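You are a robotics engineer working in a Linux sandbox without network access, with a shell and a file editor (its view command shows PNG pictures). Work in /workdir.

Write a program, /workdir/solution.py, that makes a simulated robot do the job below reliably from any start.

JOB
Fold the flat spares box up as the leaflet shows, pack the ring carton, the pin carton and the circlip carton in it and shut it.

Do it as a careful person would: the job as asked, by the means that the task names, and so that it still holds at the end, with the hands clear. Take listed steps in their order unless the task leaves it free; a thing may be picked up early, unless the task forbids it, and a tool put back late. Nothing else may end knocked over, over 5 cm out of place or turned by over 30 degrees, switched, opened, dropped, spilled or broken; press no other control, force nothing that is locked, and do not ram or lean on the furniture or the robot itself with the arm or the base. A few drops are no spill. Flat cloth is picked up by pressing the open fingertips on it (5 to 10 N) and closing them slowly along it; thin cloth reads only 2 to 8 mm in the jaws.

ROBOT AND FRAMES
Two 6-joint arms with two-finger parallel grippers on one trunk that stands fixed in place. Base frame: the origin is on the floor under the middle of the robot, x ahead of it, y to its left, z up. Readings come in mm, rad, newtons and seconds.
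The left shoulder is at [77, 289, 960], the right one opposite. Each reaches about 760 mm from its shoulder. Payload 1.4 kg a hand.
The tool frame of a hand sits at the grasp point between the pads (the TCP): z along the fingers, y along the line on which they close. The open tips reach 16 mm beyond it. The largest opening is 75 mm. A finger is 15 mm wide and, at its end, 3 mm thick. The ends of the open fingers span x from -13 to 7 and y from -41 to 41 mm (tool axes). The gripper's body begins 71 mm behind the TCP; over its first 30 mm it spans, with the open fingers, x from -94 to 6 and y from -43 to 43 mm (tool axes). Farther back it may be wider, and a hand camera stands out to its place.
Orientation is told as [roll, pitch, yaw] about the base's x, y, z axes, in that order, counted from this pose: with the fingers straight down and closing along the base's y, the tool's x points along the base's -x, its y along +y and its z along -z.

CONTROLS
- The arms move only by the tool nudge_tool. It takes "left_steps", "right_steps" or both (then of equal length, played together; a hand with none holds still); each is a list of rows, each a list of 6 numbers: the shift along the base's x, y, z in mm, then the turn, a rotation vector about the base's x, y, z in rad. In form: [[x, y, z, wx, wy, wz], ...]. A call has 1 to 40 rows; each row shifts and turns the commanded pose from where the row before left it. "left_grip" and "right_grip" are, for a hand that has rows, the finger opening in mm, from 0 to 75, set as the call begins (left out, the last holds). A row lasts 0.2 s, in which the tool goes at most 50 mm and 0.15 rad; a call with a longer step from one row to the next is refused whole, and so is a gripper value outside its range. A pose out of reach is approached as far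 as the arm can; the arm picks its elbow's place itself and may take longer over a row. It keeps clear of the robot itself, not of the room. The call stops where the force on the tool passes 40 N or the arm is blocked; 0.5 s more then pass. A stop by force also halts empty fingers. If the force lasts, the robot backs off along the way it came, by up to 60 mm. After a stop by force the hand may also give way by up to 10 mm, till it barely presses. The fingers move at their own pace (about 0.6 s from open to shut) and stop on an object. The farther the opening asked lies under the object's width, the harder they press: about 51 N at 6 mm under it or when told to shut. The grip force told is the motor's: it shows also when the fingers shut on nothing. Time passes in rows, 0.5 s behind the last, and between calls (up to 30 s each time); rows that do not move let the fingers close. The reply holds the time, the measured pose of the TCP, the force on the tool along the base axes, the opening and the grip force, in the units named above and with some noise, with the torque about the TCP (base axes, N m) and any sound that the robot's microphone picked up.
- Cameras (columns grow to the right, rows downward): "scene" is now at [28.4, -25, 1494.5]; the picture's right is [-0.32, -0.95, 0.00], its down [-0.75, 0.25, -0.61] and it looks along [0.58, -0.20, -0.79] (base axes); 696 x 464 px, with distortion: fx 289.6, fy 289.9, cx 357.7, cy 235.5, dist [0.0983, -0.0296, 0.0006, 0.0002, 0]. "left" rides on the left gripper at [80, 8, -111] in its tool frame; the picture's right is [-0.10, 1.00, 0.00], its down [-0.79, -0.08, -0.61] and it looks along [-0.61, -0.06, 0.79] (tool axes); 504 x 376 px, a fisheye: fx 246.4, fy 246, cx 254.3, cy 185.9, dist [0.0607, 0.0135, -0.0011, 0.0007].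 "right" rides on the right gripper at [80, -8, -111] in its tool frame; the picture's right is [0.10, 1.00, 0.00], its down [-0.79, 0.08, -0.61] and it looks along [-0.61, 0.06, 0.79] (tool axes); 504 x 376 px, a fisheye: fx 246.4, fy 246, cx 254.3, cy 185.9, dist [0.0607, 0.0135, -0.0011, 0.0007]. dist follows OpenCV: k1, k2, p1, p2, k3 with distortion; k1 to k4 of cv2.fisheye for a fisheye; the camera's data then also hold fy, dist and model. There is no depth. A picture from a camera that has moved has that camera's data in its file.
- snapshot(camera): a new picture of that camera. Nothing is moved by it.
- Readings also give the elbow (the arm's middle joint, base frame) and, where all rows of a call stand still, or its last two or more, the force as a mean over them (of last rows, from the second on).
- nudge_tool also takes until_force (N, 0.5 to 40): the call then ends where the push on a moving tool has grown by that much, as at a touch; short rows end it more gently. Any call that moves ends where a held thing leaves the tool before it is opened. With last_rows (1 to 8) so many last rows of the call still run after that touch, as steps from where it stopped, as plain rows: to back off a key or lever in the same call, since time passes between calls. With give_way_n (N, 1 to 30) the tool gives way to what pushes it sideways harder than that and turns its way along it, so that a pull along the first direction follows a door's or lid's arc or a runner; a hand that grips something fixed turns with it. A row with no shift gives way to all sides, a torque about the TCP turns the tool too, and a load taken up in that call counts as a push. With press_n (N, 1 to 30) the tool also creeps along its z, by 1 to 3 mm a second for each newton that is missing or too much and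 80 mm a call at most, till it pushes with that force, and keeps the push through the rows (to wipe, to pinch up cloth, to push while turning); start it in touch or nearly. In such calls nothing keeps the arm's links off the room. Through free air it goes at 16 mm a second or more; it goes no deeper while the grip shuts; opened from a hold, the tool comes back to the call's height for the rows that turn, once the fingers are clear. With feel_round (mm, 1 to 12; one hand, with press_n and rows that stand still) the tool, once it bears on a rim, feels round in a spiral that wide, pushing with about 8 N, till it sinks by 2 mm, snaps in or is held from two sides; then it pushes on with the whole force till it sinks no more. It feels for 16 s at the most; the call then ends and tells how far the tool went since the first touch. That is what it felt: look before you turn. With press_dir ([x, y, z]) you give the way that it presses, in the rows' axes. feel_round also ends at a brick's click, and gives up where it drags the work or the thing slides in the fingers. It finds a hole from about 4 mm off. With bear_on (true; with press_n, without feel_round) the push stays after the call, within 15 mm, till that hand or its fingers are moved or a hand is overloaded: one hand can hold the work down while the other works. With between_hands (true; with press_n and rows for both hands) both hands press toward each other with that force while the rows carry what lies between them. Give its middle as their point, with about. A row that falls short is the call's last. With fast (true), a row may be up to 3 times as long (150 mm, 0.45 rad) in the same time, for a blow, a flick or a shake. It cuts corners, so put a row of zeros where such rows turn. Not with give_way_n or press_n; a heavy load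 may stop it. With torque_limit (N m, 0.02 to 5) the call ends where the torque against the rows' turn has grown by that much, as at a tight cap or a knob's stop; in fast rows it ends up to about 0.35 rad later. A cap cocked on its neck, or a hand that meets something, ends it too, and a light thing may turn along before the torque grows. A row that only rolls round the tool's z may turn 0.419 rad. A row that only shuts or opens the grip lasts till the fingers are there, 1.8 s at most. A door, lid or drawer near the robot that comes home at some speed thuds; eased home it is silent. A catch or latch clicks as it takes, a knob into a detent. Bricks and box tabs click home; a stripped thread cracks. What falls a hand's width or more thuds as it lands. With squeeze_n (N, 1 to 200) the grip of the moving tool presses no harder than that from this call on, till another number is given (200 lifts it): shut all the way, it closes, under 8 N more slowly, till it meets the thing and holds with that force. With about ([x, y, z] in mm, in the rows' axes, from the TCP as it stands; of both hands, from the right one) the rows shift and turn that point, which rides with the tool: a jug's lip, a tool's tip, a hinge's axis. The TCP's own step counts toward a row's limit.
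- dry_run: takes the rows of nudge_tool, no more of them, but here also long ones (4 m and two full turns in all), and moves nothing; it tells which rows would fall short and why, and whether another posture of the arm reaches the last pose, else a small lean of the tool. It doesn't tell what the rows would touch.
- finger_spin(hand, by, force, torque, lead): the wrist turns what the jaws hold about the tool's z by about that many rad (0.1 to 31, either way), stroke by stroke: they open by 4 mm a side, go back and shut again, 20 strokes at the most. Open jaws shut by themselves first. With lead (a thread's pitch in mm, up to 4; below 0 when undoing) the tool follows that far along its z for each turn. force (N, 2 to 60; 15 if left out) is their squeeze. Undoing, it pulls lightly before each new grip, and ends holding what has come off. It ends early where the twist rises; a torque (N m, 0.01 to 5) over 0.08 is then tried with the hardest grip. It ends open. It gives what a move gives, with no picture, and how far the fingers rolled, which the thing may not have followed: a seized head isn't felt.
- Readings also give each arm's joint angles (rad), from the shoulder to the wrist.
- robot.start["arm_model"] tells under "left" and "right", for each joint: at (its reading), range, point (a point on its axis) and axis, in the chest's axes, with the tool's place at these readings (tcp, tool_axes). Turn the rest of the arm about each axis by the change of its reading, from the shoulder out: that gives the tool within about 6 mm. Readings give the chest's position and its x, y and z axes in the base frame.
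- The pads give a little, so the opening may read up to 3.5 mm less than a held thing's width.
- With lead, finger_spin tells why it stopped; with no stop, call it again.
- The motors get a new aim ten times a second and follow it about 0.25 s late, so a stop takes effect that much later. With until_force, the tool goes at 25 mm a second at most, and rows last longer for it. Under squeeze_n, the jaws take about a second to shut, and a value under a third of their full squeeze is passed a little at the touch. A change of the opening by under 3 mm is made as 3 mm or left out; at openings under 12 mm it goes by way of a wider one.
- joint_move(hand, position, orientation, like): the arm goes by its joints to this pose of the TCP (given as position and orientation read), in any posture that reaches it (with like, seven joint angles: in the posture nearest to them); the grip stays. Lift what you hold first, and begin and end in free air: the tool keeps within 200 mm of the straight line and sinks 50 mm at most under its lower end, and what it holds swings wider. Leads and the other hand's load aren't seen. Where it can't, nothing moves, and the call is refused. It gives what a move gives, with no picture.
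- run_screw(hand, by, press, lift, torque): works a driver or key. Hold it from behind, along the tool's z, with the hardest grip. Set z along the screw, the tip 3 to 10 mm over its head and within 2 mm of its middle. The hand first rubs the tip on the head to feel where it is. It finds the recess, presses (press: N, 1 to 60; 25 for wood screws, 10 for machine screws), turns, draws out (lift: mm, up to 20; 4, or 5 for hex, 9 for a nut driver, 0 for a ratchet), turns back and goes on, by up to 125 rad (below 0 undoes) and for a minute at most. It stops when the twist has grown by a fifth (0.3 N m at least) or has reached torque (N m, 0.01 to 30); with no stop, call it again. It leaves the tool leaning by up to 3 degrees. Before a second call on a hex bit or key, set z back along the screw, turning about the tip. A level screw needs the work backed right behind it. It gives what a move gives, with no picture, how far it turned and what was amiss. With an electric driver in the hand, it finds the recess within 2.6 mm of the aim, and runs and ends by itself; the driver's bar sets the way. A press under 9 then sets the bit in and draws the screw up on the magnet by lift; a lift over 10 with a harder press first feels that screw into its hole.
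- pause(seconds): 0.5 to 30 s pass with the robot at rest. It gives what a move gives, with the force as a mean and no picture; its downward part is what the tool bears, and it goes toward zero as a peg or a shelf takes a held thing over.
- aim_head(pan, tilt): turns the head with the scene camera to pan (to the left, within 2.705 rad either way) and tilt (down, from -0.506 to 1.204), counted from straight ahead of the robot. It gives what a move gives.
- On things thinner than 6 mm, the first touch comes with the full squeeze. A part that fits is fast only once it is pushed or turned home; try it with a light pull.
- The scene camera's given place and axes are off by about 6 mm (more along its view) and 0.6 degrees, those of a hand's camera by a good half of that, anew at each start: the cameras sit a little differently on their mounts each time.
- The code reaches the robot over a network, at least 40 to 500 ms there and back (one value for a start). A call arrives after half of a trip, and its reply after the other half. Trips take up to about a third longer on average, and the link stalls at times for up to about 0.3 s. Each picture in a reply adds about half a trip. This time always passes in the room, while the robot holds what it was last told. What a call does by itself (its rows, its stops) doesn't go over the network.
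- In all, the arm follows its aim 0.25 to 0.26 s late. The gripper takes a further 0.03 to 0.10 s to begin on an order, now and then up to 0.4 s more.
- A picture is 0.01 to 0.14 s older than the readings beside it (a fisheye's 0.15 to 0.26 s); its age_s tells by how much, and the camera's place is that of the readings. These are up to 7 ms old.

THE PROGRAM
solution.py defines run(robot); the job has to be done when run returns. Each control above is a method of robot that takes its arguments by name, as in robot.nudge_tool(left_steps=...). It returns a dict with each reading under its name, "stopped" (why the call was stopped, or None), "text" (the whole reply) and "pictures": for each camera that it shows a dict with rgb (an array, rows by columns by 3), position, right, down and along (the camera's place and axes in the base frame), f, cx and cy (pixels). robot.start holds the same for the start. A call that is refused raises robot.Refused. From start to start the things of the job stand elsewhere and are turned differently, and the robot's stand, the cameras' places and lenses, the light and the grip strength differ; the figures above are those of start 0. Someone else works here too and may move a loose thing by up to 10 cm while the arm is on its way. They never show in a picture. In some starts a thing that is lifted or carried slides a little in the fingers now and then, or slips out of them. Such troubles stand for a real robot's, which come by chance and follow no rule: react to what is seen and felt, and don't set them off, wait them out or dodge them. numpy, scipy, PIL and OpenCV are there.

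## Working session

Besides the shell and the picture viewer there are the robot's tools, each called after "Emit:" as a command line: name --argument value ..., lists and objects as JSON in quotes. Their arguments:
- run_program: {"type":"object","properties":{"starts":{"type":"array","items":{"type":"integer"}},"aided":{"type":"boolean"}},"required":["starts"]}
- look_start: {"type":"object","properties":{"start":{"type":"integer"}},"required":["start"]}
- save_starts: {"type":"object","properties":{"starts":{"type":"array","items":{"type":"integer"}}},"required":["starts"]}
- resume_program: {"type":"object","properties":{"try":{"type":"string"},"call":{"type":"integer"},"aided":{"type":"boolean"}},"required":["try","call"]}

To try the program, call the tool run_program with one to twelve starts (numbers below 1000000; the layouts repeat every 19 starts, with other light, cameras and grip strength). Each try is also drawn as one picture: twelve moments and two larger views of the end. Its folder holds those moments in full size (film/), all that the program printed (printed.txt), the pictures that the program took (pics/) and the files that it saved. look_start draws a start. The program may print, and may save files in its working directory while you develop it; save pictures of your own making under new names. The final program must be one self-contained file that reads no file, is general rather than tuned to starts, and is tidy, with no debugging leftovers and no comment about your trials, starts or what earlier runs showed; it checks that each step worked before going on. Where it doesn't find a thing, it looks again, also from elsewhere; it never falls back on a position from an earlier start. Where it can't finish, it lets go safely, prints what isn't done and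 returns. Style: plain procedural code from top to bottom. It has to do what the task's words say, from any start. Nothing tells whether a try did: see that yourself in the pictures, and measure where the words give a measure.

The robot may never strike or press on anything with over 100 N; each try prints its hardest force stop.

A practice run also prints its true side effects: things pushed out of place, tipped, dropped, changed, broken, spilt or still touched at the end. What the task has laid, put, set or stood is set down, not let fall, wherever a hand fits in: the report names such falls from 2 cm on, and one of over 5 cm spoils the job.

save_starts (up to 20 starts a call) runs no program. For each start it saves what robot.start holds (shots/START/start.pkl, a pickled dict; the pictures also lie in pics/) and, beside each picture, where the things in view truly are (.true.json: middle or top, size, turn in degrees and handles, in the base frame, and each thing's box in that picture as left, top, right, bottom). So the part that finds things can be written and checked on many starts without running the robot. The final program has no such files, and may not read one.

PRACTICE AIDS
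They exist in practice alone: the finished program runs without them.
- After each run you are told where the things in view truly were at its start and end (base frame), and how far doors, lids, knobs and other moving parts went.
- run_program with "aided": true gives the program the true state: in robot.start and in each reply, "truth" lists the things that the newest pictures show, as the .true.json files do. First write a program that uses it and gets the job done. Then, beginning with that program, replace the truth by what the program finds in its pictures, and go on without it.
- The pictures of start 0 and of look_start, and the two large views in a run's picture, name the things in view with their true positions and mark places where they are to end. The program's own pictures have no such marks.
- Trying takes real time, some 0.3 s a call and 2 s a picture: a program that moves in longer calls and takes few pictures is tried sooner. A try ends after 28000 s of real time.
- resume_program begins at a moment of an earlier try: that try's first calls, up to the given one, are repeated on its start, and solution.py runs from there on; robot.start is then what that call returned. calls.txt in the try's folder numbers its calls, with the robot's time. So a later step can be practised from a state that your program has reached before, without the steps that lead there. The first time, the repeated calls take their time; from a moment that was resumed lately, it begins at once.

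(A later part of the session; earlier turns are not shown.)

```bash
cd /workdir; cat src/e_motion.py src/f_clear.py src/g_survey.py
```

```text
# ---------------------------------------------------------------- moving

ROW_SHIFT, ROW_TURN = 46.0, 0.14
MOST_LEAD = 95.0  # how far the motors' aim may lie beyond the hand before the arm counts as blocked


def lead_joints(job, hand, path, offset=0.0):
    """Aims that make the joints follow path in spite of their friction, and the way each last went."""
    arm = job.arms[hand]
    lag = joint_lag(job, hand, path)
    play = arm_errors(job, hand)[0][5]
    before, way = arm.q + play * arm.way - JOINT_FLEX * joint_strain(job, hand), arm.way.copy()
    aims = []
    for q, dead, push in zip(path, lag, offset + 0 * path):
        way = np.clip(way + (q - before) / 0.0015, -1, 1)
        aims.append(q + way * (dead - play) + push)
        before = q
    return np.array(aims), way


def rows_for(hand, aims):
    """Splits each step between aims so that no row is too long. Returns the number of rows for each step."""
    position, rot = chain(hand, aims)[:2]
    shift = np.linalg.norm(np.diff(position, axis=0), axis=1)
    angle = np.linalg.norm(turn_between(rot[:-1], rot[1:]), axis=1)
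    return np.maximum(np.ceil(np.maximum(shift / ROW_SHIFT, angle / ROW_TURN) * 1.04), 1).astype(int)


def send(job, aims, grips=None, rest=0, **options):
    """Plays joint aims (the same number for each hand named). Returns why it stopped early, or None."""
    aims = {hand: np.vstack([job.arms[hand].aim, a, np.repeat(a[-1:], rest, 0)]) for hand, a in aims.items()}
    parts = np.max([rows_for(hand, a) for hand, a in aims.items()], 0)
    times = np.r_[0, np.concatenate([k + np.arange(1, n + 1) / n for k, n in enumerate(parts)])]
    aims = {hand: np.stack([np.interp(times, np.arange(len(a)), a[:, j]) for j in range(6)], 1)
            for hand, a in aims.items()}
    for first in range(0, len(times) - 1, 40):
        call = dict(options)
        for hand, a in aims.items():
            position, rot = chain(hand, a[first:first + 41])[:2]
            rows = np.hstack([np.diff(position, axis=0), turn_between(rot[:-1], rot[1:])])
            call[hand + "_steps"] = rows.round(6).tolist()
            if first == 0 and grips and grips.get(hand) is not None:
                call[hand + "_grip"] = float(grips[hand])
            job.arms[hand].aim = a[first:first + 41][-1]
        reply = job.robot.nudge_tool(**call)
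        take_reply(job, reply)
        if reply["stopped"] or "out of reach" in reply["text"]:
            for hand in aims:
                job.arms[hand].aim, job.arms[hand].lost = job.arms[hand].q.copy(), 0.03
            return reply["stopped"] or "out of reach"
    return None


def follow(job, paths, grips=None, rest=0, free=False, pushes=None, beside=None, **options):
    """Moves true hands through poses, one for each row. With free, nothing touches them at the end."""
    aims, ways, starts = dict(beside or {}), {}, {}
    for hand, (positions, rots) in paths.items():
        q, room = motor_joints(job, hand, positions, rots)
        if room.min() < -0.03:
            raise Failed(f"the {hand} hand cannot reach where it is needed")
        offset = push_offset(hand, q, pushes[hand]) if pushes and hand in pushes else 0.0
        aims[hand], ways[hand] = lead_joints(job, hand, q, offset)
        lead = np.linalg.norm(chain(hand, aims[hand])[0] - chain(hand, q)[0], axis=1, keepdims=True)
        aims[hand] = aims[hand] - offset * np.maximum(1 - MOST_LEAD / lead, 0)
        aims[hand] = np.clip(aims[hand], JOINT_LOW + 0.005, JOINT_HIGH - 0.005)
        starts[hand] = np.vstack([job.arms[hand].q, q])
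    stopped = send(job, aims, grips, rest, **options)
    for hand in paths:
        job.arms[hand].way = ways[hand]
        if free and not stopped:
            learn_lag(job, hand, starts[hand])
    return stopped


def learn_lag(job, hand, path):
    """After a free move, corrects the aim that the robot is thought to hold, by where the joints came to rest."""
    arm = job.arms[hand]
    went = np.array([(path[-1] - path[k]) * arm.way for k in range(max(len(path) - 4, 0), len(path) - 1)]).max(0)
    clear = went > 0.006 + 2 * (arm.lost > 0.01) * JOINT_LAG
    lag = joint_lag(job, hand, arm.q)
    miss = (arm.aim - arm.q - arm.way * lag) * clear
    gain = arm.lost ** 2 / (arm.lost ** 2 + 0.003 ** 2)
    arm.aim = arm.aim - gain * miss
    arm.lag_scale = np.clip(arm.lag_scale + 0.08 * (1 - gain) * miss * arm.way / lag, 0.6, 1.6)
    arm.lost = np.hypot(np.sqrt(1 - gain * clear) * arm.lost, 0.0005)


def push_offset(hand, q, pushes):
    """How far beyond q the joints have to be aimed for the fingertips to press with these forces (N).

    Three more columns, if there are any, give a moment (N mm).
    """
    pushes = np.asarray(pushes, float)[..., None, :]
    position, rot, points, axes = chain(hand, q)
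    torques = (np.cross(axes, (position + rot @ TIP)[..., None, :] - points) * pushes[..., :3]).sum(-1)
    if pushes.shape[-1] > 3:
        torques = torques + (axes * pushes[..., 3:]).sum(-1)
    return torques / 1000 * (1 / JOINT_STIFFNESS + JOINT_FLEX)


def line(start, end, step=25.0, tip=TIP, rows=None):
    """Poses from start (left out) to end that move the point tip along a straight line."""
    a, b = place(start, tip), place(end, tip)
    rotvec = turn_between(start[1], end[1])
    rows = rows or int(max(np.linalg.norm(b - a) / step, np.linalg.norm(rotvec) / min(step / 220, 0.11))) + 1
    share = np.arange(1, rows + 1)[:, None] / rows
    rots = turn(share * rotvec) @ start[1]
    return a + share * (b - a) - rots @ tip, rots


def at_tip(point, rot, tip=TIP):
    return np.asarray(point, float) - rot @ tip, rot


def joined(*paths):
    return np.concatenate([p[0] for p in paths]), np.concatenate([p[1] for p in paths])


def settle(job, hand, pose, tip=TIP, within=1.2, tries=4):
    """Corrects a free hand till the point tip is where pose puts it."""
    for _ in range(tries):
        if np.linalg.norm(tip_place(job, hand, tip) - place(pose, tip)) < within:
            break
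        follow(job, {hand: line(tool_pose(job, hand), pose, tip=tip, rows=1)}, free=True)


def slide(job, hand, pose, step=25.0, grip=None, tip=TIP, free=True, **options):
    return follow(job, {hand: line(tool_pose(job, hand), pose, step, tip)}, {hand: grip}, free=free, **options)


def through(job, hand, points, rot, tip, forces=None, brace=None, **options):
    """Takes the tool's point tip through points, one for each row, while the holding hand bears the forces brace."""
    points = np.asarray(points, float)
    path = (points - rot @ tip, np.broadcast_to(rot, (len(points), 3, 3)))
    helper, beside = job.arms[OTHER[hand]], {}
    if brace is not None and helper.holds is not None:
        level = np.asarray(brace) * [-0.6, -0.6, 0]
        beside[OTHER[hand]] = helper.hold_aim + push_offset(OTHER[hand], helper.q, level[:, None])[:, 0]
    if follow(job, {hand: path}, pushes=None if forces is None else {hand: np.asarray(forces)}, beside=beside, **options):
        raise Failed(f"the {hand} hand was stopped at the box")


def wait(job, seconds):
    take_reply(job, job.robot.pause(seconds=seconds))


def shut_jaws(job, hand, squeeze):
    """Grips with a squeeze (N). Returns the opening."""
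    arm = job.arms[hand]
    arm.gripping = True
    send(job, {hand: arm.aim[None]}, {hand: 0}, rest=8, squeeze_n=squeeze)
    return arm.opening


def open_jaws(job, hand, opening):
    arm = job.arms[hand]
    for _ in range(3):
        send(job, {hand: arm.aim[None]}, {hand: opening}, rest=2, squeeze_n=200)
        if arm.opening > opening - 6:
            arm.gripping, arm.load = False, None
            return
    raise Failed(f"the {hand} hand does not open")


def tool_choices(toward, tilts, leans, twists, sift=True):
    """Rotations whose fingertips tilt toward a heading and lean across it (degrees)."""
    tilt, lean, twist = grid_points(tilts, leans, twists).T * DEG
    rots = spin(2, toward) @ spin(1, -tilt) @ spin(0, lean) @ spin(2, twist) @ DOWN
    return rots[rots[:, 2, 2] < -0.62] if sift else rots


def hand_rotation(heading, lean, lean_heading=None):
    """The fingers' tips lean toward lean_heading; upright, the camera looks toward heading."""
    lean_heading = heading if lean_heading is None else lean_heading
    return spin(2, lean_heading) @ spin(1, -np.asarray(lean)) @ spin(2, heading - np.asarray(lean_heading)) @ DOWN


def bearing(hand, point):
    return heading_of(point[:2] - ARM_BASE[hand][:2])


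def park_pose(hand):
    side = np.sign(ARM_BASE[hand][1])
    return np.array([310.0, side * 380, 1040.0]), hand_rotation(side * 0.3, 0.33)


# ---------------------------------------------------------------- keeping clear

FINGER_BALLS = np.array([[x, y, z, r] for xs, y, z, r in (
    ((-4, 3), 1.4, 13, 3), ((-8.5, -2.5, 3.5), 1.9, 7, 3.5), ((-13.5, -5.5, 3), 3, 0, 4.5),
    ((-20.5, -9, 2.5), 4.2, -9, 5.5), ((-28, -13, 2), 5.8, -20, 7), ((-39.5, -19.5, 0.5), 8.3, -34, 9.5),
    ((-63, -42, -21, -1.5), 12, -51, 13)) for x in xs])
BODY_BALLS = np.array([[x, y, -79, 18] for x in (-78, -52, -26, -1) for y in (-31, 0, 31)]
                      + [[-44, 0, z, 36] for z in (-115, -150, -180)]
                      + [[88, 0, -122, 32], [50, 0, -120, 13], [22, 0, -120, 16]])
# Rows: the joint at which a link begins, a share of its length, the radius, and a shift along the wrist's axis.
LINK_BALLS = np.array([[3, 1, 32, 85], [3, 1, 33, 45], [3, 0.5, 42, 0], [3, 0, 45, 0], [2, 0.85, 42, 0],
                       [2, 0.65, 45, 0], [2, 0.45, 50, 0], [2, 0.22, 60, 0], [2, 0, 68, 0], [1, 0.7, 48, 0],
                       [1, 0.45, 48, 0]])
RADII = np.concatenate([FINGER_BALLS[:, 3], FINGER_BALLS[:, 3], BODY_BALLS[:, 3], LINK_BALLS[:, 2]])
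FINGER_SIDE = np.repeat([1, -1, 0], [len(FINGER_BALLS)] * 2 + [len(BODY_BALLS) + len(LINK_BALLS)])
NEAR_TIP = np.concatenate([FINGER_BALLS[:, 2] > -12] * 2 + [np.zeros(len(BODY_BALLS) + len(LINK_BALLS), bool)])
CAMERA_BALL = 2 * len(FINGER_BALLS) + len(BODY_BALLS) - 3
COARSE = ~NEAR_TIP | (RADII == 4.5)
SHELF_POSE, SHELF_HALF = (np.array([0.0, 0.0, 852.0]), np.eye(3)), np.array([168.0, 425.0, 28.0])
WIDE, PINCH_OPENING = 75.0, 38.0


def arm_balls(hand, q, position, rot, opening):
    """Middles of the balls that cover a hand at these poses, and its arm."""
    fingers = [FINGER_BALLS[:, :3] * [1, side, 1] for side in (1, -1)]
    spread = (rot[..., 1] * np.asarray(opening)[..., None] / 2)[..., None, :] * FINGER_SIDE[:-len(LINK_BALLS), None]
    points, axes = chain(hand, q)[2:]
    first, share = LINK_BALLS[:, 0].astype(int), LINK_BALLS[:, 1:2]
    links = points[..., first, :] * (1 - share) + points[..., first + 1, :] * share + axes[..., 4:5, :] * LINK_BALLS[:, 3:]
    return np.concatenate([position[..., None, :] + spread + turned(rot, np.vstack(fingers + [BODY_BALLS[:, :3]])), links], -2)


def present_balls(job, hand):
    arm = job.arms[hand]
    return arm_balls(hand, arm.q, *tool_pose(job, hand), arm.opening)


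def shelf_gaps(balls):
    gaps = block_gaps(SHELF_POSE, SHELF_HALF, balls) - RADII - 6
    gaps[..., -2:] = np.inf
    return gaps


def room_gaps(job, balls):
    """Each ball's distance from the table, the robot's shelf, the leaflet and the loose cartons."""
    gaps = np.minimum(shelf_gaps(balls) + RADII, thing_gaps(job, balls))
    own_arm = np.linalg.norm(balls[..., -6:, :] - balls[..., CAMERA_BALL, None, :], axis=-1) - RADII[-6:]
    gaps[..., CAMERA_BALL] = np.minimum(gaps[..., CAMERA_BALL], own_arm.min(-1, initial=999))
    return np.minimum(gaps, np.where(NEAR_TIP, np.inf, balls[..., 2] - job.x[2] - HALF_CARD)) - RADII


def card_gaps(poses, balls, touched=(), touching=NEAR_TIP):
    """Each ball's distance from the raised panels. Balls marked in touching may meet the touched ones;
    a name with ~ before it is left out altogether."""
    gaps = np.full(balls.shape[:-1], 99.0)
    heights = balls[..., 2] - RADII
    for panel, pose in zip(PANELS, poses):
        top = (panel.corners @ pose[1][2, :2]).max() + pose[0][2]
        if top > poses[0][0][2] + 2 and "~" + panel.name not in touched:
            near = (heights < top + 25) & ~(touching & (panel.name in touched))
            gaps[near] = np.minimum(gaps[near], panel_distance(panel, pose, balls[near]))
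    return np.where(gaps < 99, gaps - RADII, gaps)


def arms_gap(balls, others):
    """Least distance of each set of balls from the sets of the other arm."""
    a = balls[..., COARSE, :].astype(np.float32)
    b = others[..., COARSE, :].reshape(-1, 3).astype(np.float32)
    squares = (a * a).sum(-1)[..., None] + (b * b).sum(-1) - 2 * a @ b.T
    gaps = np.sqrt(np.maximum(squares, 0)) - np.resize(RADII[COARSE], len(b)).astype(np.float32)
    return (gaps.min(-1) - RADII[COARSE]).min(-1)


def crowding(gap, least, ample):
    """A cost that is 0 for an ample gap, 1 for the least that will do, and soon far more below it."""
    short = np.maximum(ample - gap, 0) / (ample - least)
    return short ** 2 + 30 * np.maximum(short - 1, 0)


def aimed_balls(hand, q, forces, opening):
    """The balls where the motors aim while they push, which the robot keeps clear of itself, and the joints' room."""
    aims = q + push_offset(hand, q, forces)
    return arm_balls(hand, aims, *chain(hand, aims)[:2], opening), np.minimum(aims - JOINT_LOW, JOINT_HIGH - aims).min(-1)


def path_costs(job, hand, positions, rots, opening, stages, forces, touched=(), touching=NEAR_TIP):
    """Rates candidate paths (first axis). stages has the panels' poses at each step (second axis)."""
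    q, room = motor_joints(job, hand, positions, rots)
    costs = crowding(room.min(1), 0.06, 0.35) + 40 * (np.abs(np.diff(q, axis=1)) > 1.2).any((1, 2))
    keep = np.flatnonzero(costs < 6)
    balls = arm_balls(hand, q[keep], positions[keep], rots[keep], opening)
    gaps = room_gaps(job, balls)
    for k, poses in enumerate(stages):
        gaps[:, k] = np.minimum(gaps[:, k], card_gaps(poses, balls[:, k], touched, touching))
    costs = costs[keep] + crowding((gaps / np.where(FINGER_SIDE != 0, 1.0, 2.0)).min((1, 2), initial=99), 3, 10)
    keep, balls, costs = keep[costs < 8], balls[costs < 8], costs[costs < 8]
    aimed, room = aimed_balls(hand, q[keep], np.broadcast_to(forces, q.shape[:2] + np.shape(forces)[-1:])[keep], opening)
    costs += crowding(room.min(1), 0.03, 0.12) + crowding(shelf_gaps(aimed).min((1, 2), initial=99), 6, 22)
    costs += crowding(MOST_LEAD - np.linalg.norm(aimed[..., 0, :] - balls[..., 0, :], axis=-1).max(1, initial=0), 0, 25)
    costs += job.variety * job.random.random(len(costs))
    return SimpleNamespace(keep=keep, costs=costs, balls=balls, aimed=aimed)


def hand_gaps(job, hand, q, opening, poses):
    """The balls of a free hand at these joint positions, and its clearance at each."""
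    position, rot = true_chain(job, hand, q, 0.0)[:2]
    balls = arm_balls(hand, q, position, rot, opening)
    gaps = np.minimum(room_gaps(job, balls), card_gaps(poses, balls)).min(1)
    gaps = np.minimum(gaps, (balls[:, NEAR_TIP, 2].min(1) - table_height(job) - 6))
    if job.arms[hand].load is not None:
        load = position[:, None] + turned(rot, job.arms[hand].load)
        apart = [panel_distance(panel, pose, load) for panel, pose in zip(PANELS, poses)]
        gaps = np.minimum(gaps, np.min(apart + [thing_gaps(job, load), load[..., 2] - table_height(job)], (0, 2)))
    other = job.arms[OTHER[hand]]
    aimed = aimed_balls(OTHER[hand], other.aim, np.zeros(3), other.opening)[0]
    return balls, np.minimum(gaps, arms_gap(balls, np.array([present_balls(job, OTHER[hand]), aimed])) - 12)


def random_step(job, hand, q):
    """Joint positions near q, more often higher up and nearer to where the hand parks."""
    random = job.random
    position, rot = true_chain(job, hand, q, 0.0)[:2]
    home = motor_joints(job, hand, *park_pose(hand))[0]
    way = (EZ * random.uniform(0.2, 1) + unit((ARM_BASE[hand] - position) * [1, 1, 0]) * random.uniform(0, 0.7)
           + random.normal(0, 0.35, 3) * [1, 1, 0])
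    step, room = motor_joints(job, hand, position + random.uniform(20, 110) * way, rot)
    if room < 0.03 or random.random() < 0.3:
        step = q + (home - q) * random.uniform(0, 0.5, 6) + random.normal(0, 0.08, 6) - [0, 0.1, 0, 0, 0, 0]
    return np.clip(step, JOINT_LOW + [0.05, 0.05, 0.45, 0.05, 0.05, 0.05], JOINT_HIGH - 0.05)


def find_route(job, hand, goal, opening):
    """Joint positions through which the hand gets clear of everything to the joints goal."""
    start, poses = job.arms[hand].q, present_panels(job)
    ends, end_gaps = hand_gaps(job, hand, np.array([start, goal]), opening, poses)

    def clear(a, b, slack):
        balls, gaps = hand_gaps(job, hand, np.linspace(a, b, int(np.abs(b - a).max() / 0.04) + 2), opening, poses)
        need = np.linalg.norm(balls[:, None] - ends, axis=-1).max(-1) * 0.2 + np.minimum(end_gaps, 15) - 3
        return (gaps >= np.minimum(need.min(1), 18) - slack).all()

    trees, route = ([[start]], [[goal]]), [start, goal]
    for attempt in range(1200):
        slack = attempt / 100
        if attempt == 0 and clear(start, goal, slack):
            break
        tree, other = trees[attempt % 2], trees[1 - attempt % 2]
        branch = tree[job.random.integers(len(tree))]
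        step = random_step(job, hand, branch[-1])
        if clear(branch[-1], step, slack):
            tree.append(branch + [step])
            meeting = other[job.random.integers(len(other) // 2, len(other))]
            if clear(step, meeting[-1], slack):
                route = (tree[-1] + meeting[::-1])[::1 - 2 * (attempt % 2)]
                break
    else:
        raise Failed(f"no clear way was found for the {hand} hand")
    short = [0]
    while short[-1] < len(route) - 1:
        short.append(next((k for k in range(len(route) - 1, short[-1] + 1, -1)
                           if clear(route[short[-1]], route[k], slack)), short[-1] + 1))
    return [route[k] for k in short]


def travel(job, hand, pose, grip=None, speed=1.0):
    """Takes a free hand to a pose by a clear route."""
    goal, room = motor_joints(job, hand, *pose)
    if room < -0.03:
        raise Failed(f"the {hand} hand cannot reach where it is needed")
    opening = job.arms[hand].opening
    route = find_route(job, hand, goal, opening if grip is None else max(grip, opening))
    fine = np.concatenate([np.linspace(a, b, 30) for a, b in zip(route, route[1:])])
    tips = chain(hand, fine)[0]
    length = np.r_[0, np.cumsum(np.maximum(np.abs(np.diff(fine, axis=0)).max(1) / 0.1,
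                                           np.linalg.norm(np.diff(tips, axis=0), axis=1) / 34) + 1e-6)] / speed
    share = np.sin(np.linspace(0, 1.25, int(length[-1] * 1.2) + 3)[1:]) / np.sin(1.25)
    q = np.stack([np.interp(share * length[-1], length, fine[:, j]) for j in range(6)], 1)
    if follow(job, {hand: true_chain(job, hand, q, 0.0)[:2]}, {hand: grip}, free=True):
        raise Failed(f"the {hand} hand met something on its way")


def stand_off(job, hand, distance=30.0):
    """Lets go, and draws a hand back from what it touches."""
    arm = job.arms[hand]
    position, rot = tool_pose(job, hand)
    ways = [EZ - 0.6 * rot[:, 2], EZ + unit((ARM_BASE[hand] - position) * [1, 1, 0]), -rot[:, 2]]
    if arm.gripping:
        send(job, {hand: arm.q[None]}, rest=1)
        open_jaws(job, hand, min(max(PINCH_OPENING, arm.opening + 12), WIDE))
        ways, distance = ways[-1:] + ways, max(distance, 45)
    arm.holds = None
    for way in ways:
        goal = (position + distance * unit(way), rot)
        if motor_joints(job, hand, *goal)[1] > 0:
            follow(job, {hand: line(tool_pose(job, hand), goal, 12)}, free=True)
            return


def park(job, hand):
    if job.arms[hand].holds is not None:
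        stand_off(job, hand)
    if np.linalg.norm(tool_pose(job, hand)[0] - park_pose(hand)[0]) > 40:
        travel(job, hand, park_pose(hand))


# ---------------------------------------------------------------- looking round

def look(job, name):
    """Takes a picture and corrects the filter by the box's edges in it."""
    view = new_view(job, name, take_picture(job, name))
    fit = fit_box(job, view)
    view.good = fit.count >= 25 and fit.share > 0.5
    if view.good:
        absorb_fit(job, fit)
        view.camera = shifted_camera(view.camera, fit.change[20:])
    return view


def glance(job, hand):
    loosen(job, 1.0)
    look(job, hand)


def aim_head(job, pan):
    take_reply(job, job.robot.aim_head(pan=float(pan), tilt=1.0))


def locate_box(job, near, reach):
    """Searches the head camera's pictures for the box. Returns the view that shows it."""
    for pan in (0.0, -0.5, 0.5):
        aim_head(job, heading_of(near) + pan)
        view = new_view(job, "scene", take_picture(job, "scene"))
        score, x, y, yaw = find_box(job, view, near, reach, np.arange(0, 360, 4) * DEG)
        if score > 0.45:
            job.x[STAND] = x, y, wrap(yaw)
            loosen(job, shift=12)
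            view = look(job, "scene")
            if view.good:
                return view
    raise Failed("the box was not found")


def view_pose(job, hand, target, distance, twist=0.0, sideways=0.0):
    """A clear pose from which the hand's camera sees target just beyond the fingertips, or None."""
    toward = bearing(hand, target)
    eye, axes = camera_mount(job, hand)
    for lean in np.arange(0, 1.0, 0.1):
        rot = hand_rotation(toward + twist, np.hypot(lean, sideways), toward + np.arctan2(sideways, lean))
        position = target - rot @ (eye + distance * unit(axes @ [0, -0.2, 1]))
        position[2] = max(position[2], job.x[2] + 75)
        q, room = motor_joints(job, hand, position, rot)
        if room > 0.12 and hand_gaps(job, hand, q[None], WIDE, present_panels(job))[1][0] > 25:
            return position, rot
    return None


def calibrate(job, hand):
    """Looks at the flat blank from several postures, which shows the arm's and the camera's errors."""
    fingers = 0
    for twist, sideways, distance in ((0, 0, 300), (0.9, 0.3, 260), (-0.9, -0.3, 260), (0, 0, 235)):
        pose = view_pose(job, hand, in_box(job, [0, 30, 0]), distance, twist, sideways)
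        if pose is None:
            continue
        travel(job, hand, pose, WIDE)
        wait(job, 0.5)
        picture = take_picture(job, hand)
        if fingers < 2:
            fingers += fit_fingers(job, hand, picture)
        fit = fit_box(job, new_view(job, hand, picture))
        if fit.share > 0.6:
            absorb_fit(job, fit)
    park(job, hand)


def note_cartons(job, view, names):
    """Notes where a view shows these cartons. Returns those that it does not show."""
    return [name for name in names if not find_carton(job, view, name, np.array([420.0, 0, 0]), 480)]


def search_cartons(job, names):
    """Looks for cartons with the head, then with the hands' cameras. Returns those that were not found."""
    for pan in (-0.4, 0.3):
        if names:
            aim_head(job, pan)
            names = note_cartons(job, look(job, "scene"), names)
    aim_head(job, heading_of(job.x))
    for hand, x, y in (("right", 270, -120), ("right", 480, -120), ("left", 270, 150), ("left", 480, 150)):
        pose = view_pose(job, hand, np.array([x, y, job.x[2]]), 330) if names else None
        if pose is not None:
            travel(job, hand, pose, WIDE)
            names = note_cartons(job, look(job, hand), names)
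            park(job, hand)
    return names


def survey(job):
    """Finds the blank, the leaflet, the table and the cartons, and the errors of the arms and cameras."""
    paths = {hand: line(tool_pose(job, hand), park_pose(hand), rows=12) for hand in HANDS}
    follow(job, paths, {hand: WIDE for hand in HANDS}, free=True)
    view = locate_box(job, np.array([400.0, 80.0]), 400)
    for pan in (0.7, -0.3):
        if find_leaflet(job, view):
            break
        aim_head(job, pan)
        view = look(job, "scene")
    for hand in HANDS:
        calibrate(job, hand)
    aim_head(job, heading_of(job.x))
    view = look(job, "scene")
    find_leaflet(job, view)
    find_table(job, view)
    search_cartons(job, note_cartons(job, view, CARTON_SIZE))
```

```bash
cd /workdir; cat src/h_hold.py src/i_fold.py src/j_slide.py
```

```text
# ---------------------------------------------------------------- holding the box down

HOLD_FORCE = 16.0
HOLD_SPOTS = {"floor": grid_points([-64, -32, 0, 32, 64], [-40, -20, 0, 20, 40], [HALF_CARD]),
              "front": grid_points([-50, -25, 0, 25, 50], [-68], [24]),
              "rim": grid_points([-50, -25, 0, 25, 50], [-69], [49.6])}
NO_PLAN = SimpleNamespace(total=14.0)
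FRONT_PANELS = ("front", "rim", "inner", "front ear-", "front ear+")


def claw_points(opening, sides=(1, -1)):
    """Points along the edges of the fingers' ends."""
    z = np.r_[np.arange(16, 6, -0.5), np.arange(6, -26, -1.5)]
    back, front, thick = (np.interp(-z, -FINGER[:, 0], FINGER[:, k]) for k in (1, 2, 3))
    edges = [np.stack([x, y, z], 1) for x in (back, front) for y in (0 * thick, thick)]
    edges += [np.array([[x, y, 16] for x in np.linspace(-5, 6, 12) for y in (0, 1.25, 2.5)])]
    return np.vstack([(np.vstack(edges) + [0, opening / 2, 0]) * [1, side, 1] for side in sides])


def lowest_point(rot, opening=0.0):
    """The tool's point that is lowest at each of these rotations."""
    points = claw_points(opening)
    points = points[points[:, 2] == 16]
    return points[turned(rot, points)[..., 2].argmin(-1)]


def hold_choices(job, hand, support, stages):
    """Ways in which the hand could press on the floor, or pinch the front wall, while the box goes through stages."""
    spots = HOLD_SPOTS[support]
    point = in_box(job, spots)
    if support == "floor":
        toward = bearing(hand, point.mean(0))
        twist, lean, sideways = grid_points([-1.5, -1, -0.5, 0, 0.5, 1, 1.5], [0, 0.2, 0.4, 0.55, 0.7, 0.85],
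                                            [-0.5, -0.25, 0, 0.25, 0.5]).T
        rots = hand_rotation(toward + twist, np.hypot(lean, sideways), toward + np.arctan2(sideways, lean))
        square = tool_choices(box_heading(job, EY), [-24, -12, 0, 12, 24], np.arange(-36, 37, 12), [90, 270])
        rots, twist = np.concatenate([rots, square]), np.r_[twist, np.ones(len(square))]
        opening, force, touched, awkward = 0, HOLD_FORCE, (), 0.03 * twist ** 2
    elif support == "rim":
        rots = tool_choices(box_heading(job, EY), [14, 22, 30, 38], np.arange(-36, 37, 12), [90, 270])
        opening, force, touched, awkward = 0, HOLD_FORCE, FRONT_PANELS, 0
    else:
        rots = tool_choices(box_heading(job, EY), [0], np.arange(-40, 41, 10), [90, 270])
        opening, force, touched, awkward = PINCH_OPENING, HOLD_FORCE / 2, FRONT_PANELS, 0
    positions = point[:, None] - np.einsum("nij,nj->ni", rots, lowest_point(rots))
    spot, pick = np.divmod(np.arange(len(spots) * len(rots)), len(rots))
    rated = path_costs(job, hand, positions.reshape(-1, 1, 3), rots[pick][:, None], opening, [], -force * EZ)
    spot, pick = spot[rated.keep], pick[rated.keep]
    choices = SimpleNamespace(spots=spots[spot], rots=rots[pick], balls=rated.balls[:, 0], aimed=rated.aimed[:, 0],
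                              costs=rated.costs + 0.4 + (1 + rots[:, 2, 2] + awkward)[pick])
    arm = job.arms[hand]
    if arm.holds is not None and np.linalg.norm(spots - arm.holds, axis=1).min() < 1:
        present = dict(spots=arm.holds, rots=np.zeros((3, 3)), balls=present_balls(job, hand), costs=job.variety,
                       aimed=aimed_balls(hand, arm.aim, np.zeros(3), 0)[0])
        for key, value in present.items():
            setattr(choices, key, np.concatenate([getattr(choices, key), [value]]))
    gaps = card_gaps(stages[0], choices.balls, touched, FINGER_SIDE != 0)
    for poses in stages[1:]:
        still = ["~" + p.name for p, a, b in zip(PANELS, poses, stages[0]) if np.allclose(a[1], b[1])]
        gaps = np.minimum(gaps, card_gaps(poses, choices.balls, [*touched, *still], FINGER_SIDE != 0))
    choices.costs += crowding((gaps / np.where(FINGER_SIDE != 0, 1.0, 1.5)).min(-1, initial=99), 4, 14)
    return choices


def hold_strain(job, spots, points, forces):
    """How near the floor, held at each of the spots, comes to tipping or turning under forces at points."""
    box = box_pose(job.x)
    points, forces = local(box, points), forces @ box[1]
    down = HOLD_FORCE - forces[:, 2]
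    centres = (HOLD_FORCE * spots[:, None] - forces[:, 2:] * points + forces * points[:, 2:]) / down[:, None]
    twists = np.cross(points - spots[:, None], forces)[..., 2] / down
    return (crowding(-outside(PANELS[0], centres).max(1), 5, 45)
            + 0.5 * (np.abs(twists).max(1) / 20) ** 2)


def best_few(rated, count):
    """Indices into rated of its cheapest candidates whose hands lie well apart."""
    costs, picks = rated.costs.copy(), []
    body = rated.balls[:, rated.balls.shape[1] // 2, [CAMERA_BALL, CAMERA_BALL - 1]].reshape(len(costs), 6)
    while len(picks) < count and len(costs) and costs.min() < 10:
        picks.append(costs.argmin())
        costs[np.linalg.norm(body - body[picks[-1]], axis=1) < 75] = np.inf
    return picks


def pair_up(job, options, support, stages):
    """Picks the best of the working hand's options that leaves the other hand a way to hold the support down."""
    choices, best = {}, NO_PLAN
    for option in sorted(options, key=lambda o: o.cost):
        if option.cost >= best.total:
            break
        helper = OTHER[option.hand]
        if helper not in choices:
            choices[helper] = hold_choices(job, helper, support, stages)
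        holds = choices[helper]
        if len(holds.costs) == 0:
            continue
        costs = holds.costs + (support == "floor") * hold_strain(job, holds.spots, option.points, option.forces)
        for few in np.array_split(np.argsort(costs)[:720], 12):
            few = few[option.cost + costs[few] < best.total]
            if len(few) == 0:
                break
            totals = option.cost + costs[few] + crowding(arms_gap(holds.balls[few], option.balls), 20, 50)
            few, totals = few[totals < best.total], totals[totals < best.total]
            totals += crowding(arms_gap(holds.aimed[few], option.aimed), 14, 30)
            if len(few) and totals.min() < best.total:
                pick, best = few[totals.argmin()], option
                best.total, best.support, best.spot, best.hold_rot = totals.min(), support, holds.spots[pick], holds.rots[pick]
    return best


def press_down(job, hand, spot, rot):
    """Holds the box down with the shut fingers of one hand."""
    tip = lowest_point(rot)
    if job.arms[hand].holds is not None:
        stand_off(job, hand)
    travel(job, hand, at_tip(in_box(job, spot) + 22 * EZ, rot, tip), 0)
    if spot[2] > HALF_CARD:
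        glance(job, hand)
        settle(job, hand, at_tip(in_box(job, spot) + 16 * EZ, rot, tip), tip)
    path = line(tool_pose(job, hand), at_tip(in_box(job, spot), rot, tip), tip=tip, rows=4)
    path = joined(path, *[(path[0][-1:], path[1][-1:])] * 7)
    job.arms[hand].holds = spot
    rising = [0, 0, 0, 0.03, 0.08, 0.15, 0.3, 0.5, 0.7, 0.87, 1]
    if follow(job, {hand: path}, pushes={hand: np.outer(rising, -HOLD_FORCE * EZ)}):
        raise Failed(f"the {hand} hand could not hold the box down")


def pinch_wall(job, hand, spot, rot):
    """Takes a standing wall between the jaws."""
    tip = lowest_point(rot) * [1, 0, 1]
    if job.arms[hand].holds is not None:
        stand_off(job, hand)
    pose = at_tip(in_box(job, spot), rot, tip)
    travel(job, hand, (pose[0] - rot[:, 2] * 45 / -rot[2, 2], rot), PINCH_OPENING)
    glance(job, hand)
    slide(job, hand, at_tip(in_box(job, spot), rot, tip), 12)
    job.arms[hand].holds = spot
    thinnest, thickest = (5, 14) if job.locked else (0.7, 6)
    if not thinnest < shut_jaws(job, hand, 32) < thickest:
        raise Failed(f"the {hand} hand missed a wall of the box")


def make_room(job, hand, pose):
    """Parks the other hand if it is in the way of this pose."""
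    balls = arm_balls(hand, motor_joints(job, hand, *pose)[0], *pose, 0)
    if arms_gap(balls, present_balls(job, OTHER[hand])) < 45:
        park(job, OTHER[hand])


def take_hold(job, plan):
    """Puts the helping hand where the plan wants it, if it is not there yet."""
    helper = OTHER[plan.hand]
    if job.arms[plan.hand].holds is not None:
        stand_off(job, plan.hand)
    if not plan.hold_rot.any():
        return
    make_room(job, helper, at_tip(in_box(job, plan.spot), plan.hold_rot))
    if plan.support == "front":
        pinch_wall(job, helper, plan.spot, plan.hold_rot)
        through(job, helper, [tool_pose(job, helper)[0] - EZ] * 4, plan.hold_rot, np.zeros(3),
                np.outer([0.1, 0.2, 0.35, 0.5], -HOLD_FORCE * EZ))
    else:
        press_down(job, helper, plan.spot, plan.hold_rot)
    job.arms[helper].hold_aim = job.arms[helper].aim.copy()


# ---------------------------------------------------------------- bending creases

CREASE_MOMENT = 0.92  # N mm for each mm of crease, while it yields
KEPT_SHARE = 0.58     # of the angle at which a crease is held for some seconds


def crease_moment(name):
    panel = PANELS[INDEX[name]]
    on_crease = panel.corners[np.abs((panel.corners - panel.point[:2]) @ panel.way[:2]) < 0.1]
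    return CREASE_MOMENT * np.linalg.norm(on_crease[0] - on_crease[-1])


def lever(name, spot):
    """Distance on the flat blank from a crease to a spot."""
    panel = PANELS[INDEX[name]]
    return (spot - panel.point[:2]) @ panel.way[:2]


def crease_angle(poses, k):
    panel = PANELS[k]
    way = poses[panel.parent][1].T @ poses[k][1] @ panel.way
    return np.arctan2(way[2], way @ panel.way)


def push_along(job, plan, track, stride, most, stray):
    """Pushes a panel along a track, a stride (mm) at a time, and harder (by most N at most) while the finger trails.

    The track has points of the plan's tip, the forces there and the panel's normals. It ends where the finger
    is more than stray off the track. Returns the index reached and the last force.
    """
    fine = np.linspace(0, len(track.points) - 1, 400)
    points = between(track.points, fine)
    length = np.r_[0, np.cumsum(np.linalg.norm(np.diff(points, axis=0), axis=1))]
    at, extra, steer, stalls = 0, 0.0, np.zeros(3), 0
    for _ in range(int(length[-1] / stride) + 8):
        goal = min(np.searchsorted(length, length[at] + stride), len(fine) - 1)
        rows = np.linspace(fine[at], fine[goal], 5)[1:]
        forces = between(track.forces, rows) + extra * between(track.normals, rows) + steer
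        rots = turn(between(getattr(track, "turns", 0 * track.points), rows)) @ plan.rot
        through(job, plan.hand, between(track.points, rows), rots, plan.tip, forces, forces)
        here = tip_place(job, plan.hand, plan.tip)
        before, at = at, np.linalg.norm(points - here, axis=1).argmin()
        stalled = length[at] < length[before] + 1
        stalls = stalls + (stalled and (extra >= most or length[at] > length[-1] - 5))
        if np.linalg.norm(here - points[at]) > stray or length[at] > length[-1] - 1.5 or stalls > 1:
            break
        extra = np.clip(extra + 0.13 * (length[goal] - length[at] - 1) + 0.6 * stalled, -1, most)
        steer = np.clip(steer + track.steering * (points[at] - here), -2, 2)
    return fine[at], forces[-1]


def pad_foot(rots, inward):
    """For open fingers, the outer of which stands on the table: the tool's point at the foot of its pad."""
    sides = -np.sign(rots[:, :, 1] @ inward)
    points = np.einsum("nij,nkj->nki", rots, claw_points(WIDE, [1]) * np.stack([1 + 0 * sides, sides, 1 + 0 * sides], 1)[:, None])
    heights = points[..., 2] - points[..., 2].min(1, keepdims=True)
    rows = np.arange(len(rots))
    pick = np.where(heights <= 2.5, points @ inward, -np.inf).argmax(1)
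    return np.einsum("nji,nj->ni", rots, points[rows, pick] - heights[rows, pick, None] * EZ)


def lift_arc(job, lift, spot, shares):
    """The track of an edge's lower corner at shares of a lift, with the stages and the ways out."""
    rises = lift.rise * np.asarray(shares, float)
    angles = fold(job, lift.crease) + rises
    giving = np.minimum(rises / (12 * DEG), 1) + 0.25 * np.maximum(rises / (12 * DEG) - 1, 0) ** 0.7
    stages = [folded(job, {lift.crease: angle, **{name: fold(job, name) + most * give for name, most in lift.giving.items()}})
              for angle, give in zip(angles, giving)]
    points = np.array([place(poses[INDEX[lift.panel]], [*spot, -HALF_CARD]) for poses in stages])
    crease, pose = PANELS[INDEX[lift.crease]], stages[0][INDEX[lift.crease]]
    axis = pose[1] @ crease.axis
    normals = unit(np.cross(axis, points - place(pose, crease.point)))
    ways = np.cross(normals, axis)
    need = crease_moment(lift.crease) / lever(lift.crease, spot)
    bending = need * np.interp(rises, [0, 0.2, 0.6], [0, 1, 1.15])
    thrust = max(2.5 + 1.9 * need, 6.5) + 0.8 * min(job.variety, 2) + 0 * angles
    if points[0, 2] > table_height(job) + 3.5:
        thrust = np.interp(angles, [0.4, 1.0], [1.5 + 0.9 * need, 1.0 + 0.2 * need])
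    return SimpleNamespace(stages=stages, points=points, ways=ways, normals=normals, steering=0.0, angles=angles,
                           depth=np.clip(points[0, 2] - table_height(job), 0, 11),
                           forces=bending[:, None] * normals - thrust[:, None] * ways)


def plan_lift(job, lift):
    options = []
    for spot in lift.spots:
        arc = lift_arc(job, lift, spot, [0, 0, 0.35, 0.7, 1])
        stages, points, ways, forces = arc.stages, arc.points - arc.depth * EZ, arc.ways, arc.forces
        points[0], forces[0] = points[0] + 10 * ways[0] + 20 * EZ, 0
        askew = np.repeat([0, -10, 10], 88) * DEG
        choices = np.concatenate([tool_choices(heading_of(-ways[0]) + a, [6, 9, 14, 20], np.arange(-45, 46, 9), [90, 270], False)
                                  for a in askew[::88]])
        tips = pad_foot(choices, -ways[0])
        rots = np.repeat(choices[:, None], len(points), 1)
        positions = points - np.einsum("nkij,nj->nki", rots, tips)
        for hand in HANDS:
            rated = path_costs(job, hand, positions, rots, WIDE, stages, forces, [lift.panel])
            rated.costs += (0.3 * (askew[rated.keep] != 0) + 2 * (1 + choices[rated.keep, 2, 2])
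                            + 5 * np.abs(choices[rated.keep, 2, 1]))
            options += [SimpleNamespace(hand=hand, cost=rated.costs[i], balls=rated.balls[i], aimed=rated.aimed[i],
                                        rot=choices[rated.keep[i]], tip=tips[rated.keep[i]], at=spot,
                                        points=points[1:], forces=forces[1:]) for i in best_few(rated, 5)]
    return pair_up(job, options, lift.support, stages[1:])


def touch_down(job, hand, point, rot, tip):
    """Lowers a fingertip at a point of the table till it sinks no more. Returns whether it met anything."""
    through(job, hand, [point + up * EZ for up in (13, 8, 4, 1, -2)], rot, tip, rest=1)
    for depth in (6, 10, 14):
        before = tip_place(job, hand, tip)[2]
        through(job, hand, [point - (depth - 2) * EZ, point - depth * EZ], rot, tip)
        if before - tip_place(job, hand, tip)[2] < 1.0 and tip_place(job, hand, tip)[2] > point[2] - depth + 4:
< truncated lines 280-319 >
...ading, fading, free=True)
    expect(job, lift.crease, max(angles[0], 0.6 * np.interp(reached, np.arange(13), angles) - 0.06), 14 * DEG)
    glance(job, hand)


def touch_positions(rots, points, edge_point, outward, push, depth):
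    """Tool positions at which the finger (its points) reaches depth past a panel's edge and just touches it,
    and how far from its end it touches."""
    along = np.cross(outward, push)
    axis = rots[..., 2] - (rots[..., 2] @ along)[:, None] * along
    inward = np.where((axis @ push < 0)[:, None], unit(axis), -outward)
    sideways = np.cross(along, -inward)
    cloud = turned(rots, points)
    deep, lead = np.einsum("cnj,cj->cn", cloud, inward), np.einsum("cnj,cj->cn", cloud, sideways)
    deepest = deep.max(1)
    counted = deep > deepest[:, None] - depth
    lead = np.where(counted, lead, -np.inf)
    near = np.exp((lead - lead.max(1, keepdims=True)) / 0.7)
    middle = (near * (cloud @ along)).sum(1) / near.sum(1)
    short = deepest - (near * deep).sum(1) / near.sum(1)
    return (edge_point + inward * (depth - deepest)[:, None] - sideways * (lead.max(1) + HALF_CARD)[:, None]
            - along * middle[:, None]), short


def stroke_stages(job, stroke, count):
    """The panels' poses at even steps of a stroke, and the size of its push at each."""
    angles = np.array([list(key.values()) for key in stroke.keys])
    length = np.r_[0, np.cumsum(np.abs(np.diff(angles, axis=0)).max(1) + 1e-6)]
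    steps = np.linspace(0, length[-1], count)
    stages = [folded(job, {name: np.interp(s, length, angles[:, k]) for k, name in enumerate(stroke.keys[0])})
              for s in steps]
    return stages, np.interp(steps, length, stroke.pushes)


def stroke_path(job, stroke, spot, rots, points, stages, sizes):
    """Tool positions and forces (candidate, stage) of a push on a panel."""
    positions, forces, shorts = [], [], []
    for poses, size in zip(stages, sizes):
        origin, axes = poses[INDEX[stroke.panel]]
        outward, push = axes @ stroke.outward, axes[:, 2]
        position, short = touch_positions(rots, points, place((origin, axes), [*spot, 0]), outward, push, stroke.depth)
        low = position[:, 2] + turned(rots, points[points[:, 2] == 16])[..., 2].min(1) - table_height(job)
        positions.append(position + np.maximum(4 - low, 0)[:, None] * EZ)
        slant = -(rots[..., 2] @ push) / np.maximum(-(rots[..., 2] @ outward) - 0.15, 0.01)
        forces.append(size * (push - np.clip(slant + 0.3, 0, stroke.thrust)[:, None] * outward))
        shorts.append(short)
    return np.stack(positions, 1), np.stack(forces, 1), np.stack(shorts, 1)


def entry_shift(stroke, stages, rots):
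    """From where the finger first touches to where it waits, clear of the panel."""
    push = stages[0][INDEX[stroke.panel]][1][:, 2]
    across = push - (rots[..., 2] @ push)[..., None] * rots[..., 2]
    return -9 * unit(across * [1, 1, 0])


def plan_stroke(job, stroke):
    stages, sizes = stroke_stages(job, stroke, 5)
    normals = np.array([poses[INDEX[stroke.panel]][1][:, 2] for poses in stages])
    choices = tool_choices(heading_of(normals.sum(0)), np.arange(-42, 43, 14), np.arange(-42, 43, 14), np.arange(0, 360, 30))
    points = claw_points(0)[::3]
    options = []
    for spot in stroke.spots:
        contacts = np.array([place(poses[INDEX[stroke.panel]], [*spot, 0]) for poses in stages])
        for hand in HANDS:
            near = choices[motor_joints(job, hand, contacts[2] - choices @ TIP, choices)[1] > -0.15]
            if len(near) == 0:
                continue
            positions, forces, shorts = stroke_path(job, stroke, spot, near, points, stages, sizes)
            waiting = positions[:, :1] + entry_shift(stroke, stages, near)[:, None] + 25 * EZ
            rated = path_costs(job, hand, np.concatenate([waiting, positions], 1),
                               np.repeat(near[:, None], len(stages) + 1, 1), 0, stages[:1] + stages,
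                               np.concatenate([0 * waiting, forces], 1), [stroke.panel], FINGER_SIDE != 0)
            near, positions, forces = near[rated.keep], positions[rated.keep], forces[rated.keep]
            reach = np.linalg.norm(positions + (near @ TIP)[:, None] - contacts, axis=-1)
            rated.costs += (1.5 * (1 + near[:, 2, 2]) + 0.12 * ((reach / stroke.depth - 1) ** 2).sum(1)
                            + 2 * np.maximum(-(near[:, :, 2] @ normals[:2].T) - 0.85, 0).sum(1)
                            + stroke.by_tip * shorts[rated.keep, :2].mean(1) / stroke.depth)
            options += [SimpleNamespace(hand=hand, cost=rated.costs[i], balls=rated.balls[i], aimed=rated.aimed[i],
                                        rot=near[i], tip=np.zeros(3), at=spot, points=contacts, forces=forces[i])
                        for i in best_few(rated, 6)]
    return pair_up(job, options, stroke.support, stages)


def play_stroke(job, stroke, plan):
    """Pushes a panel round with the shut fingers, holds it till the crease has set, and lets it come back."""
    hand, rot = plan.hand, plan.rot
    take_hold(job, plan)
    for last in (False, True):
        stages, sizes = stroke_stages(job, stroke, 20)
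        positions, forces, _ = (a[0] for a in stroke_path(job, stroke, plan.at, rot[None], claw_points(0), stages, sizes))
        waiting = positions[0] + entry_shift(stroke, stages, rot)
        if not last:
            travel(job, hand, (waiting + 25 * EZ, rot), 0)
            glance(job, hand)
    normals = np.array([poses[INDEX[stroke.panel]][1][:, 2] for poses in stages])
    forces *= np.minimum(np.arange(1, len(stages) + 1) / 3, 1)[:, None]
    through(job, hand, [waiting + 22 * EZ, waiting + 12 * EZ, waiting + 4 * EZ, waiting, positions[0]], rot, plan.tip)
    track = SimpleNamespace(points=positions, forces=forces, normals=normals, steering=0.08)
    reached, force = push_along(job, plan, track, stroke.stride, stroke.extra, 14)
    wait(job, 4)
    back = np.linspace(reached, stroke.back * reached, 10)[1:]
    fading = (force @ between(normals, reached)) * np.linspace(0.7, -0.3, len(back)).clip(0)
    leaving = between(positions, back[-1]) - 5 * between(normals, back[-1]) * [1, 1, 0]
    fading = np.vstack([fading[:, None] * between(normals, back), np.zeros((3, 3))])
    through(job, hand, [*between(positions, back), leaving, leaving + 12 * EZ, leaving + 26 * EZ], rot, plan.tip,
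            fading, fading, free=True)
    held = np.interp(reached, np.arange(len(stages)), [crease_angle(poses, INDEX[stroke.panel]) for poses in stages])
    expect(job, stroke.panel, max(fold(job, stroke.panel), KEPT_SHARE * held), 18 * DEG)
    glance(job, hand)


# ---------------------------------------------------------------- sliding the box to where the hands can work

def stand_poses(job, stands):
    """Poses of the box for rows of x, y and yaw."""
    return np.concatenate([stands[..., :2], np.full_like(stands[..., :1], job.x[2])], -1), spin(2, stands[..., 2])


def stand_costs(job, stands):
    """Rates places for the box by its room from other things and by how well the table bears its floor."""
    poses = panel_poses((np.zeros(3), np.eye(3)), job.x[FOLDS])
    outline = np.vstack([place(pose, EDGES.at[EDGES.panel == k][::4]) for k, pose in enumerate(poses)])
    origins, rots = stand_poses(job, stands)
    points = origins[..., None, :] + turned(rots, outline)
    gaps = np.minimum(thing_gaps(job, points), block_gaps(SHELF_POSE, SHELF_HALF, points) - 10).min(-1)
    floor = origins[..., None, :] + turned(rots, grid_points([-WALL_U, WALL_U], [-WALL_V, WALL_V], [0]))
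    return crowding(gaps, 8, 28) + 3 * (~on_table(job, floor)).sum(-1)


def wall_pinches(job):
    """Spots and tool rotations, in the box frame, at which a standing wall can be pinched, and what they cost."""
    leans = np.arange(-40, 41, 10)
    if job.locked:
        walls = [(HOLD_SPOTS["front"][::2], tool_choices(np.pi / 2, [0], leans, [90, 270]))]
    else:
        walls = [(grid_points([s * (WALL_U + 24 / np.tan(fold(job, "side" + TAG[s])))], [-30, 0, 30], [24]),
                  tool_choices(heading_of(-s * EX), [12, 0, -10], leans, [90, 270]))
                 for s in (-1, 1) if fold(job, "side" + TAG[s]) > 62 * DEG]
    pairs = [(spot, rot) for spots, rots in walls for spot in spots for rot in rots]
    return np.reshape([p[0] for p in pairs], (-1, 3)), np.reshape([p[1] for p in pairs], (-1, 3, 3))


def slide_pieces(job, route):
    """Splits a route of the box into pieces that one pinch each can do. Returns None if it cannot be done."""
    spots, rots = wall_pinches(job)
    held = spots - np.einsum("nij,nj->ni", rots, lowest_point(rots) * [1, 0, 1])
    origins, axes = stand_poses(job, route)
    positions, turns = origins + np.einsum("kij,nj->nki", axes, held), axes @ rots[:, None]
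    touched = FRONT_PANELS if job.locked else ("side-", "side+")
    balls = arm_balls("left", np.zeros((len(rots), 6)), positions[:, 0], turns[:, 0], PINCH_OPENING)
    gaps = card_gaps(present_panels(job), balls, touched, FINGER_SIDE != 0)[:, :-len(LINK_BALLS)].min(1)
    costs = np.full((2,) + positions.shape[:2], np.inf)
    for i, hand in enumerate(HANDS):
        for k in range(len(route)):
            rated = path_costs(job, hand, positions[:, k, None], turns[:, k, None], PINCH_OPENING, [], np.zeros(3))
            costs[i, rated.keep, k] = rated.costs + (crowding(gaps, 3, 10) + 2 * (1 + rots[:, 2, 2]))[rated.keep]
    pieces, first = [], 0
    while first < len(route) - 1:
        worst = np.maximum.accumulate(costs[..., first:], -1)
        steps = (worst < 3).sum(-1) - 1
        if steps.max() < 1 or len(pieces) > 3:
            return None
        i, n = np.unravel_index(worst[..., steps.max()].argmin(), steps.shape)
        pieces.append(SimpleNamespace(hand=HANDS[i], spot=spots[n], rot=rots[n],
                                      route=route[first:first + steps.max() + 1]))
        first += steps.max()
    return pieces


def plan_slide(job, goal):
    """A clear way for the box to the place goal, as pieces, or None."""
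    start, count = job.x[STAND], 120
    moves = np.tile([*(goal - start)[:2], wrap(goal[2] - start[2])], (count, 1))
    if abs(moves[0, 2]) > 2:
        moves[::2, 2] -= np.sign(moves[0, 2]) * 2 * np.pi
    share = np.linspace(0, 1, int(np.linalg.norm(moves[0] * [1, 1, 300]) / 22) + 6)[:, None]
    bows = job.random.normal(0, 1, (2, count, 1, 3)) * np.linspace(0, 1, count)[:, None, None] * [80, 80, 0.3]
    routes = start + share * moves[:, None] + bows[0] * np.sin(np.pi * share) + bows[1] * np.sin(2 * np.pi * share) / 2
    crowded = stand_costs(job, routes)
    crowded = (crowded - crowded[0, 0] * (1 - share[:, 0]) ** 2).max(1)
    lengths = np.linalg.norm(np.diff(routes, axis=1) * [1, 1, 200], axis=-1).sum(1)
    for k in np.argsort(crowded + lengths / 200)[:3]:
        pieces = slide_pieces(job, routes[k]) if crowded[k] < 2.5 else None
        if pieces:
            return pieces
    return None


def slide_box(job, piece):
    """Pinches a wall and slides the box along a route."""
    hand = piece.hand
    park(job, OTHER[hand])
    pinch_wall(job, hand, piece.spot, box_pose(job.x)[1] @ piece.rot)
    tool, box, thickness = tool_pose(job, hand), box_pose(job.x), job.arms[hand].opening
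    held = local(box, tool[0]), box[1].T @ tool[1]
    share = np.linspace(0, 1, 2 * len(piece.route))
    route = between(piece.route, share * (len(piece.route) - 1))
    off = job.x[STAND] - route[0]
    origins, axes = stand_poses(job, route + np.outer(1 - share, [*off[:2], wrap(off[2])]))
    origins[:-1, 2] += 3
    stopped = follow(job, {hand: (origins + axes @ held[0], axes @ held[1])})
    tool = tool_pose(job, hand)
    rot = tool[1] @ held[1].T
    job.x[STAND] = *(tool[0] - rot @ held[0])[:2], heading_of(rot[:, 0])
    loosen(job, 6, 3 * DEG)
    if stopped or job.arms[hand].opening < thickness - 1.2:
        raise Failed("the box did not follow the hand")
    stand_off(job, hand)
    aim_head(job, heading_of(job.x))
    glance(job, hand)


def imagined(job, stand):
    """A copy of the job with the box at another place and both hands free."""
    trial = SimpleNamespace(**vars(job))
    trial.x = job.x.copy()
    trial.x[STAND] = stand
    trial.arms = {hand: SimpleNamespace(**{**vars(arm), "holds": None}) for hand, arm in job.arms.items()}
    return trial


def stands_to_try(job, liked):
    """Free places for the box, well apart, from those nearest to a liked one or to its mirror image on."""
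    stands = grid_points(np.arange(260, 541, 15), np.arange(-300, 301, 15), np.arange(-180, 180, 7.5) * DEG)

    def apart(other):
        offsets = stands - other
        return np.hypot(np.hypot(offsets[:, 0], 0.6 * offsets[:, 1]), 130 * wrap(offsets[:, 2]))

    ranks = np.min([np.minimum(apart([x, y, yaw * DEG]), apart([x, -y, np.pi - yaw * DEG])) for x, y, yaw in liked], 0)
    ranks += 0.12 * apart(job.x[STAND])
    nearest = np.argsort(ranks)[:4000]
    stands, ranks = stands[nearest], ranks[nearest]
    costs = stand_costs(job, stands)
    ranks = np.where(costs < 1.5, ranks + 25 * costs, np.inf)
    picks = []
    while len(picks) < 24 and np.isfinite(ranks.min()):
        picks.append(stands[ranks.argmin()])
        ranks[apart(picks[-1]) < 32] = np.inf
    return picks


def find_plan(job, move):
    """Plans a move. Where the hands cannot do it well, the box is first slid to a better place."""
    plan = move.planner(job, move)
    if plan.total > move.fair and len(wall_pinches(job)[0]):
        best, pieces = plan.total - 1, []
        for tried, stand in enumerate(stands_to_try(job, move.liked)):
            if best < move.fair - 1 + 0.15 * tried and pieces:
                break
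            total = move.planner(imagined(job, stand), move).total
            way = plan_slide(job, stand) if total < best else None
            if way:
                best, pieces = total, way
        for piece in pieces:
            slide_box(job, piece)
        if pieces:
            plan = move.planner(job, move)
    if plan is NO_PLAN:
        raise Failed("the hands cannot get at the box")
    return plan


def let_go(job):
    """Frees both hands and parks them."""
    for hand in sorted(HANDS, key=lambda h: job.arms[h].holds is not None):
        if np.linalg.norm(tool_pose(job, hand)[0] - park_pose(hand)[0]) > 40:
            stand_off(job, hand, 45)
    for hand in sorted(HANDS, key=lambda h: -tool_pose(job, h)[0][2]):
        park(job, hand)


def try_move(job, move, attempt):
    """Plans and plays a move; later attempts go about it differently. After trouble it lets go and looks again."""
    job.variety = 0.7 * attempt
    try:
        move.player(job, move, find_plan(job, move))
    except (Failed, job.robot.Refused):
        let_go(job)
        loosen(job, 4, 10 * DEG)
        if not look(job, "scene").good:
            locate_box(job, job.x[:2], 300)
    job.variety = 0.0
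```

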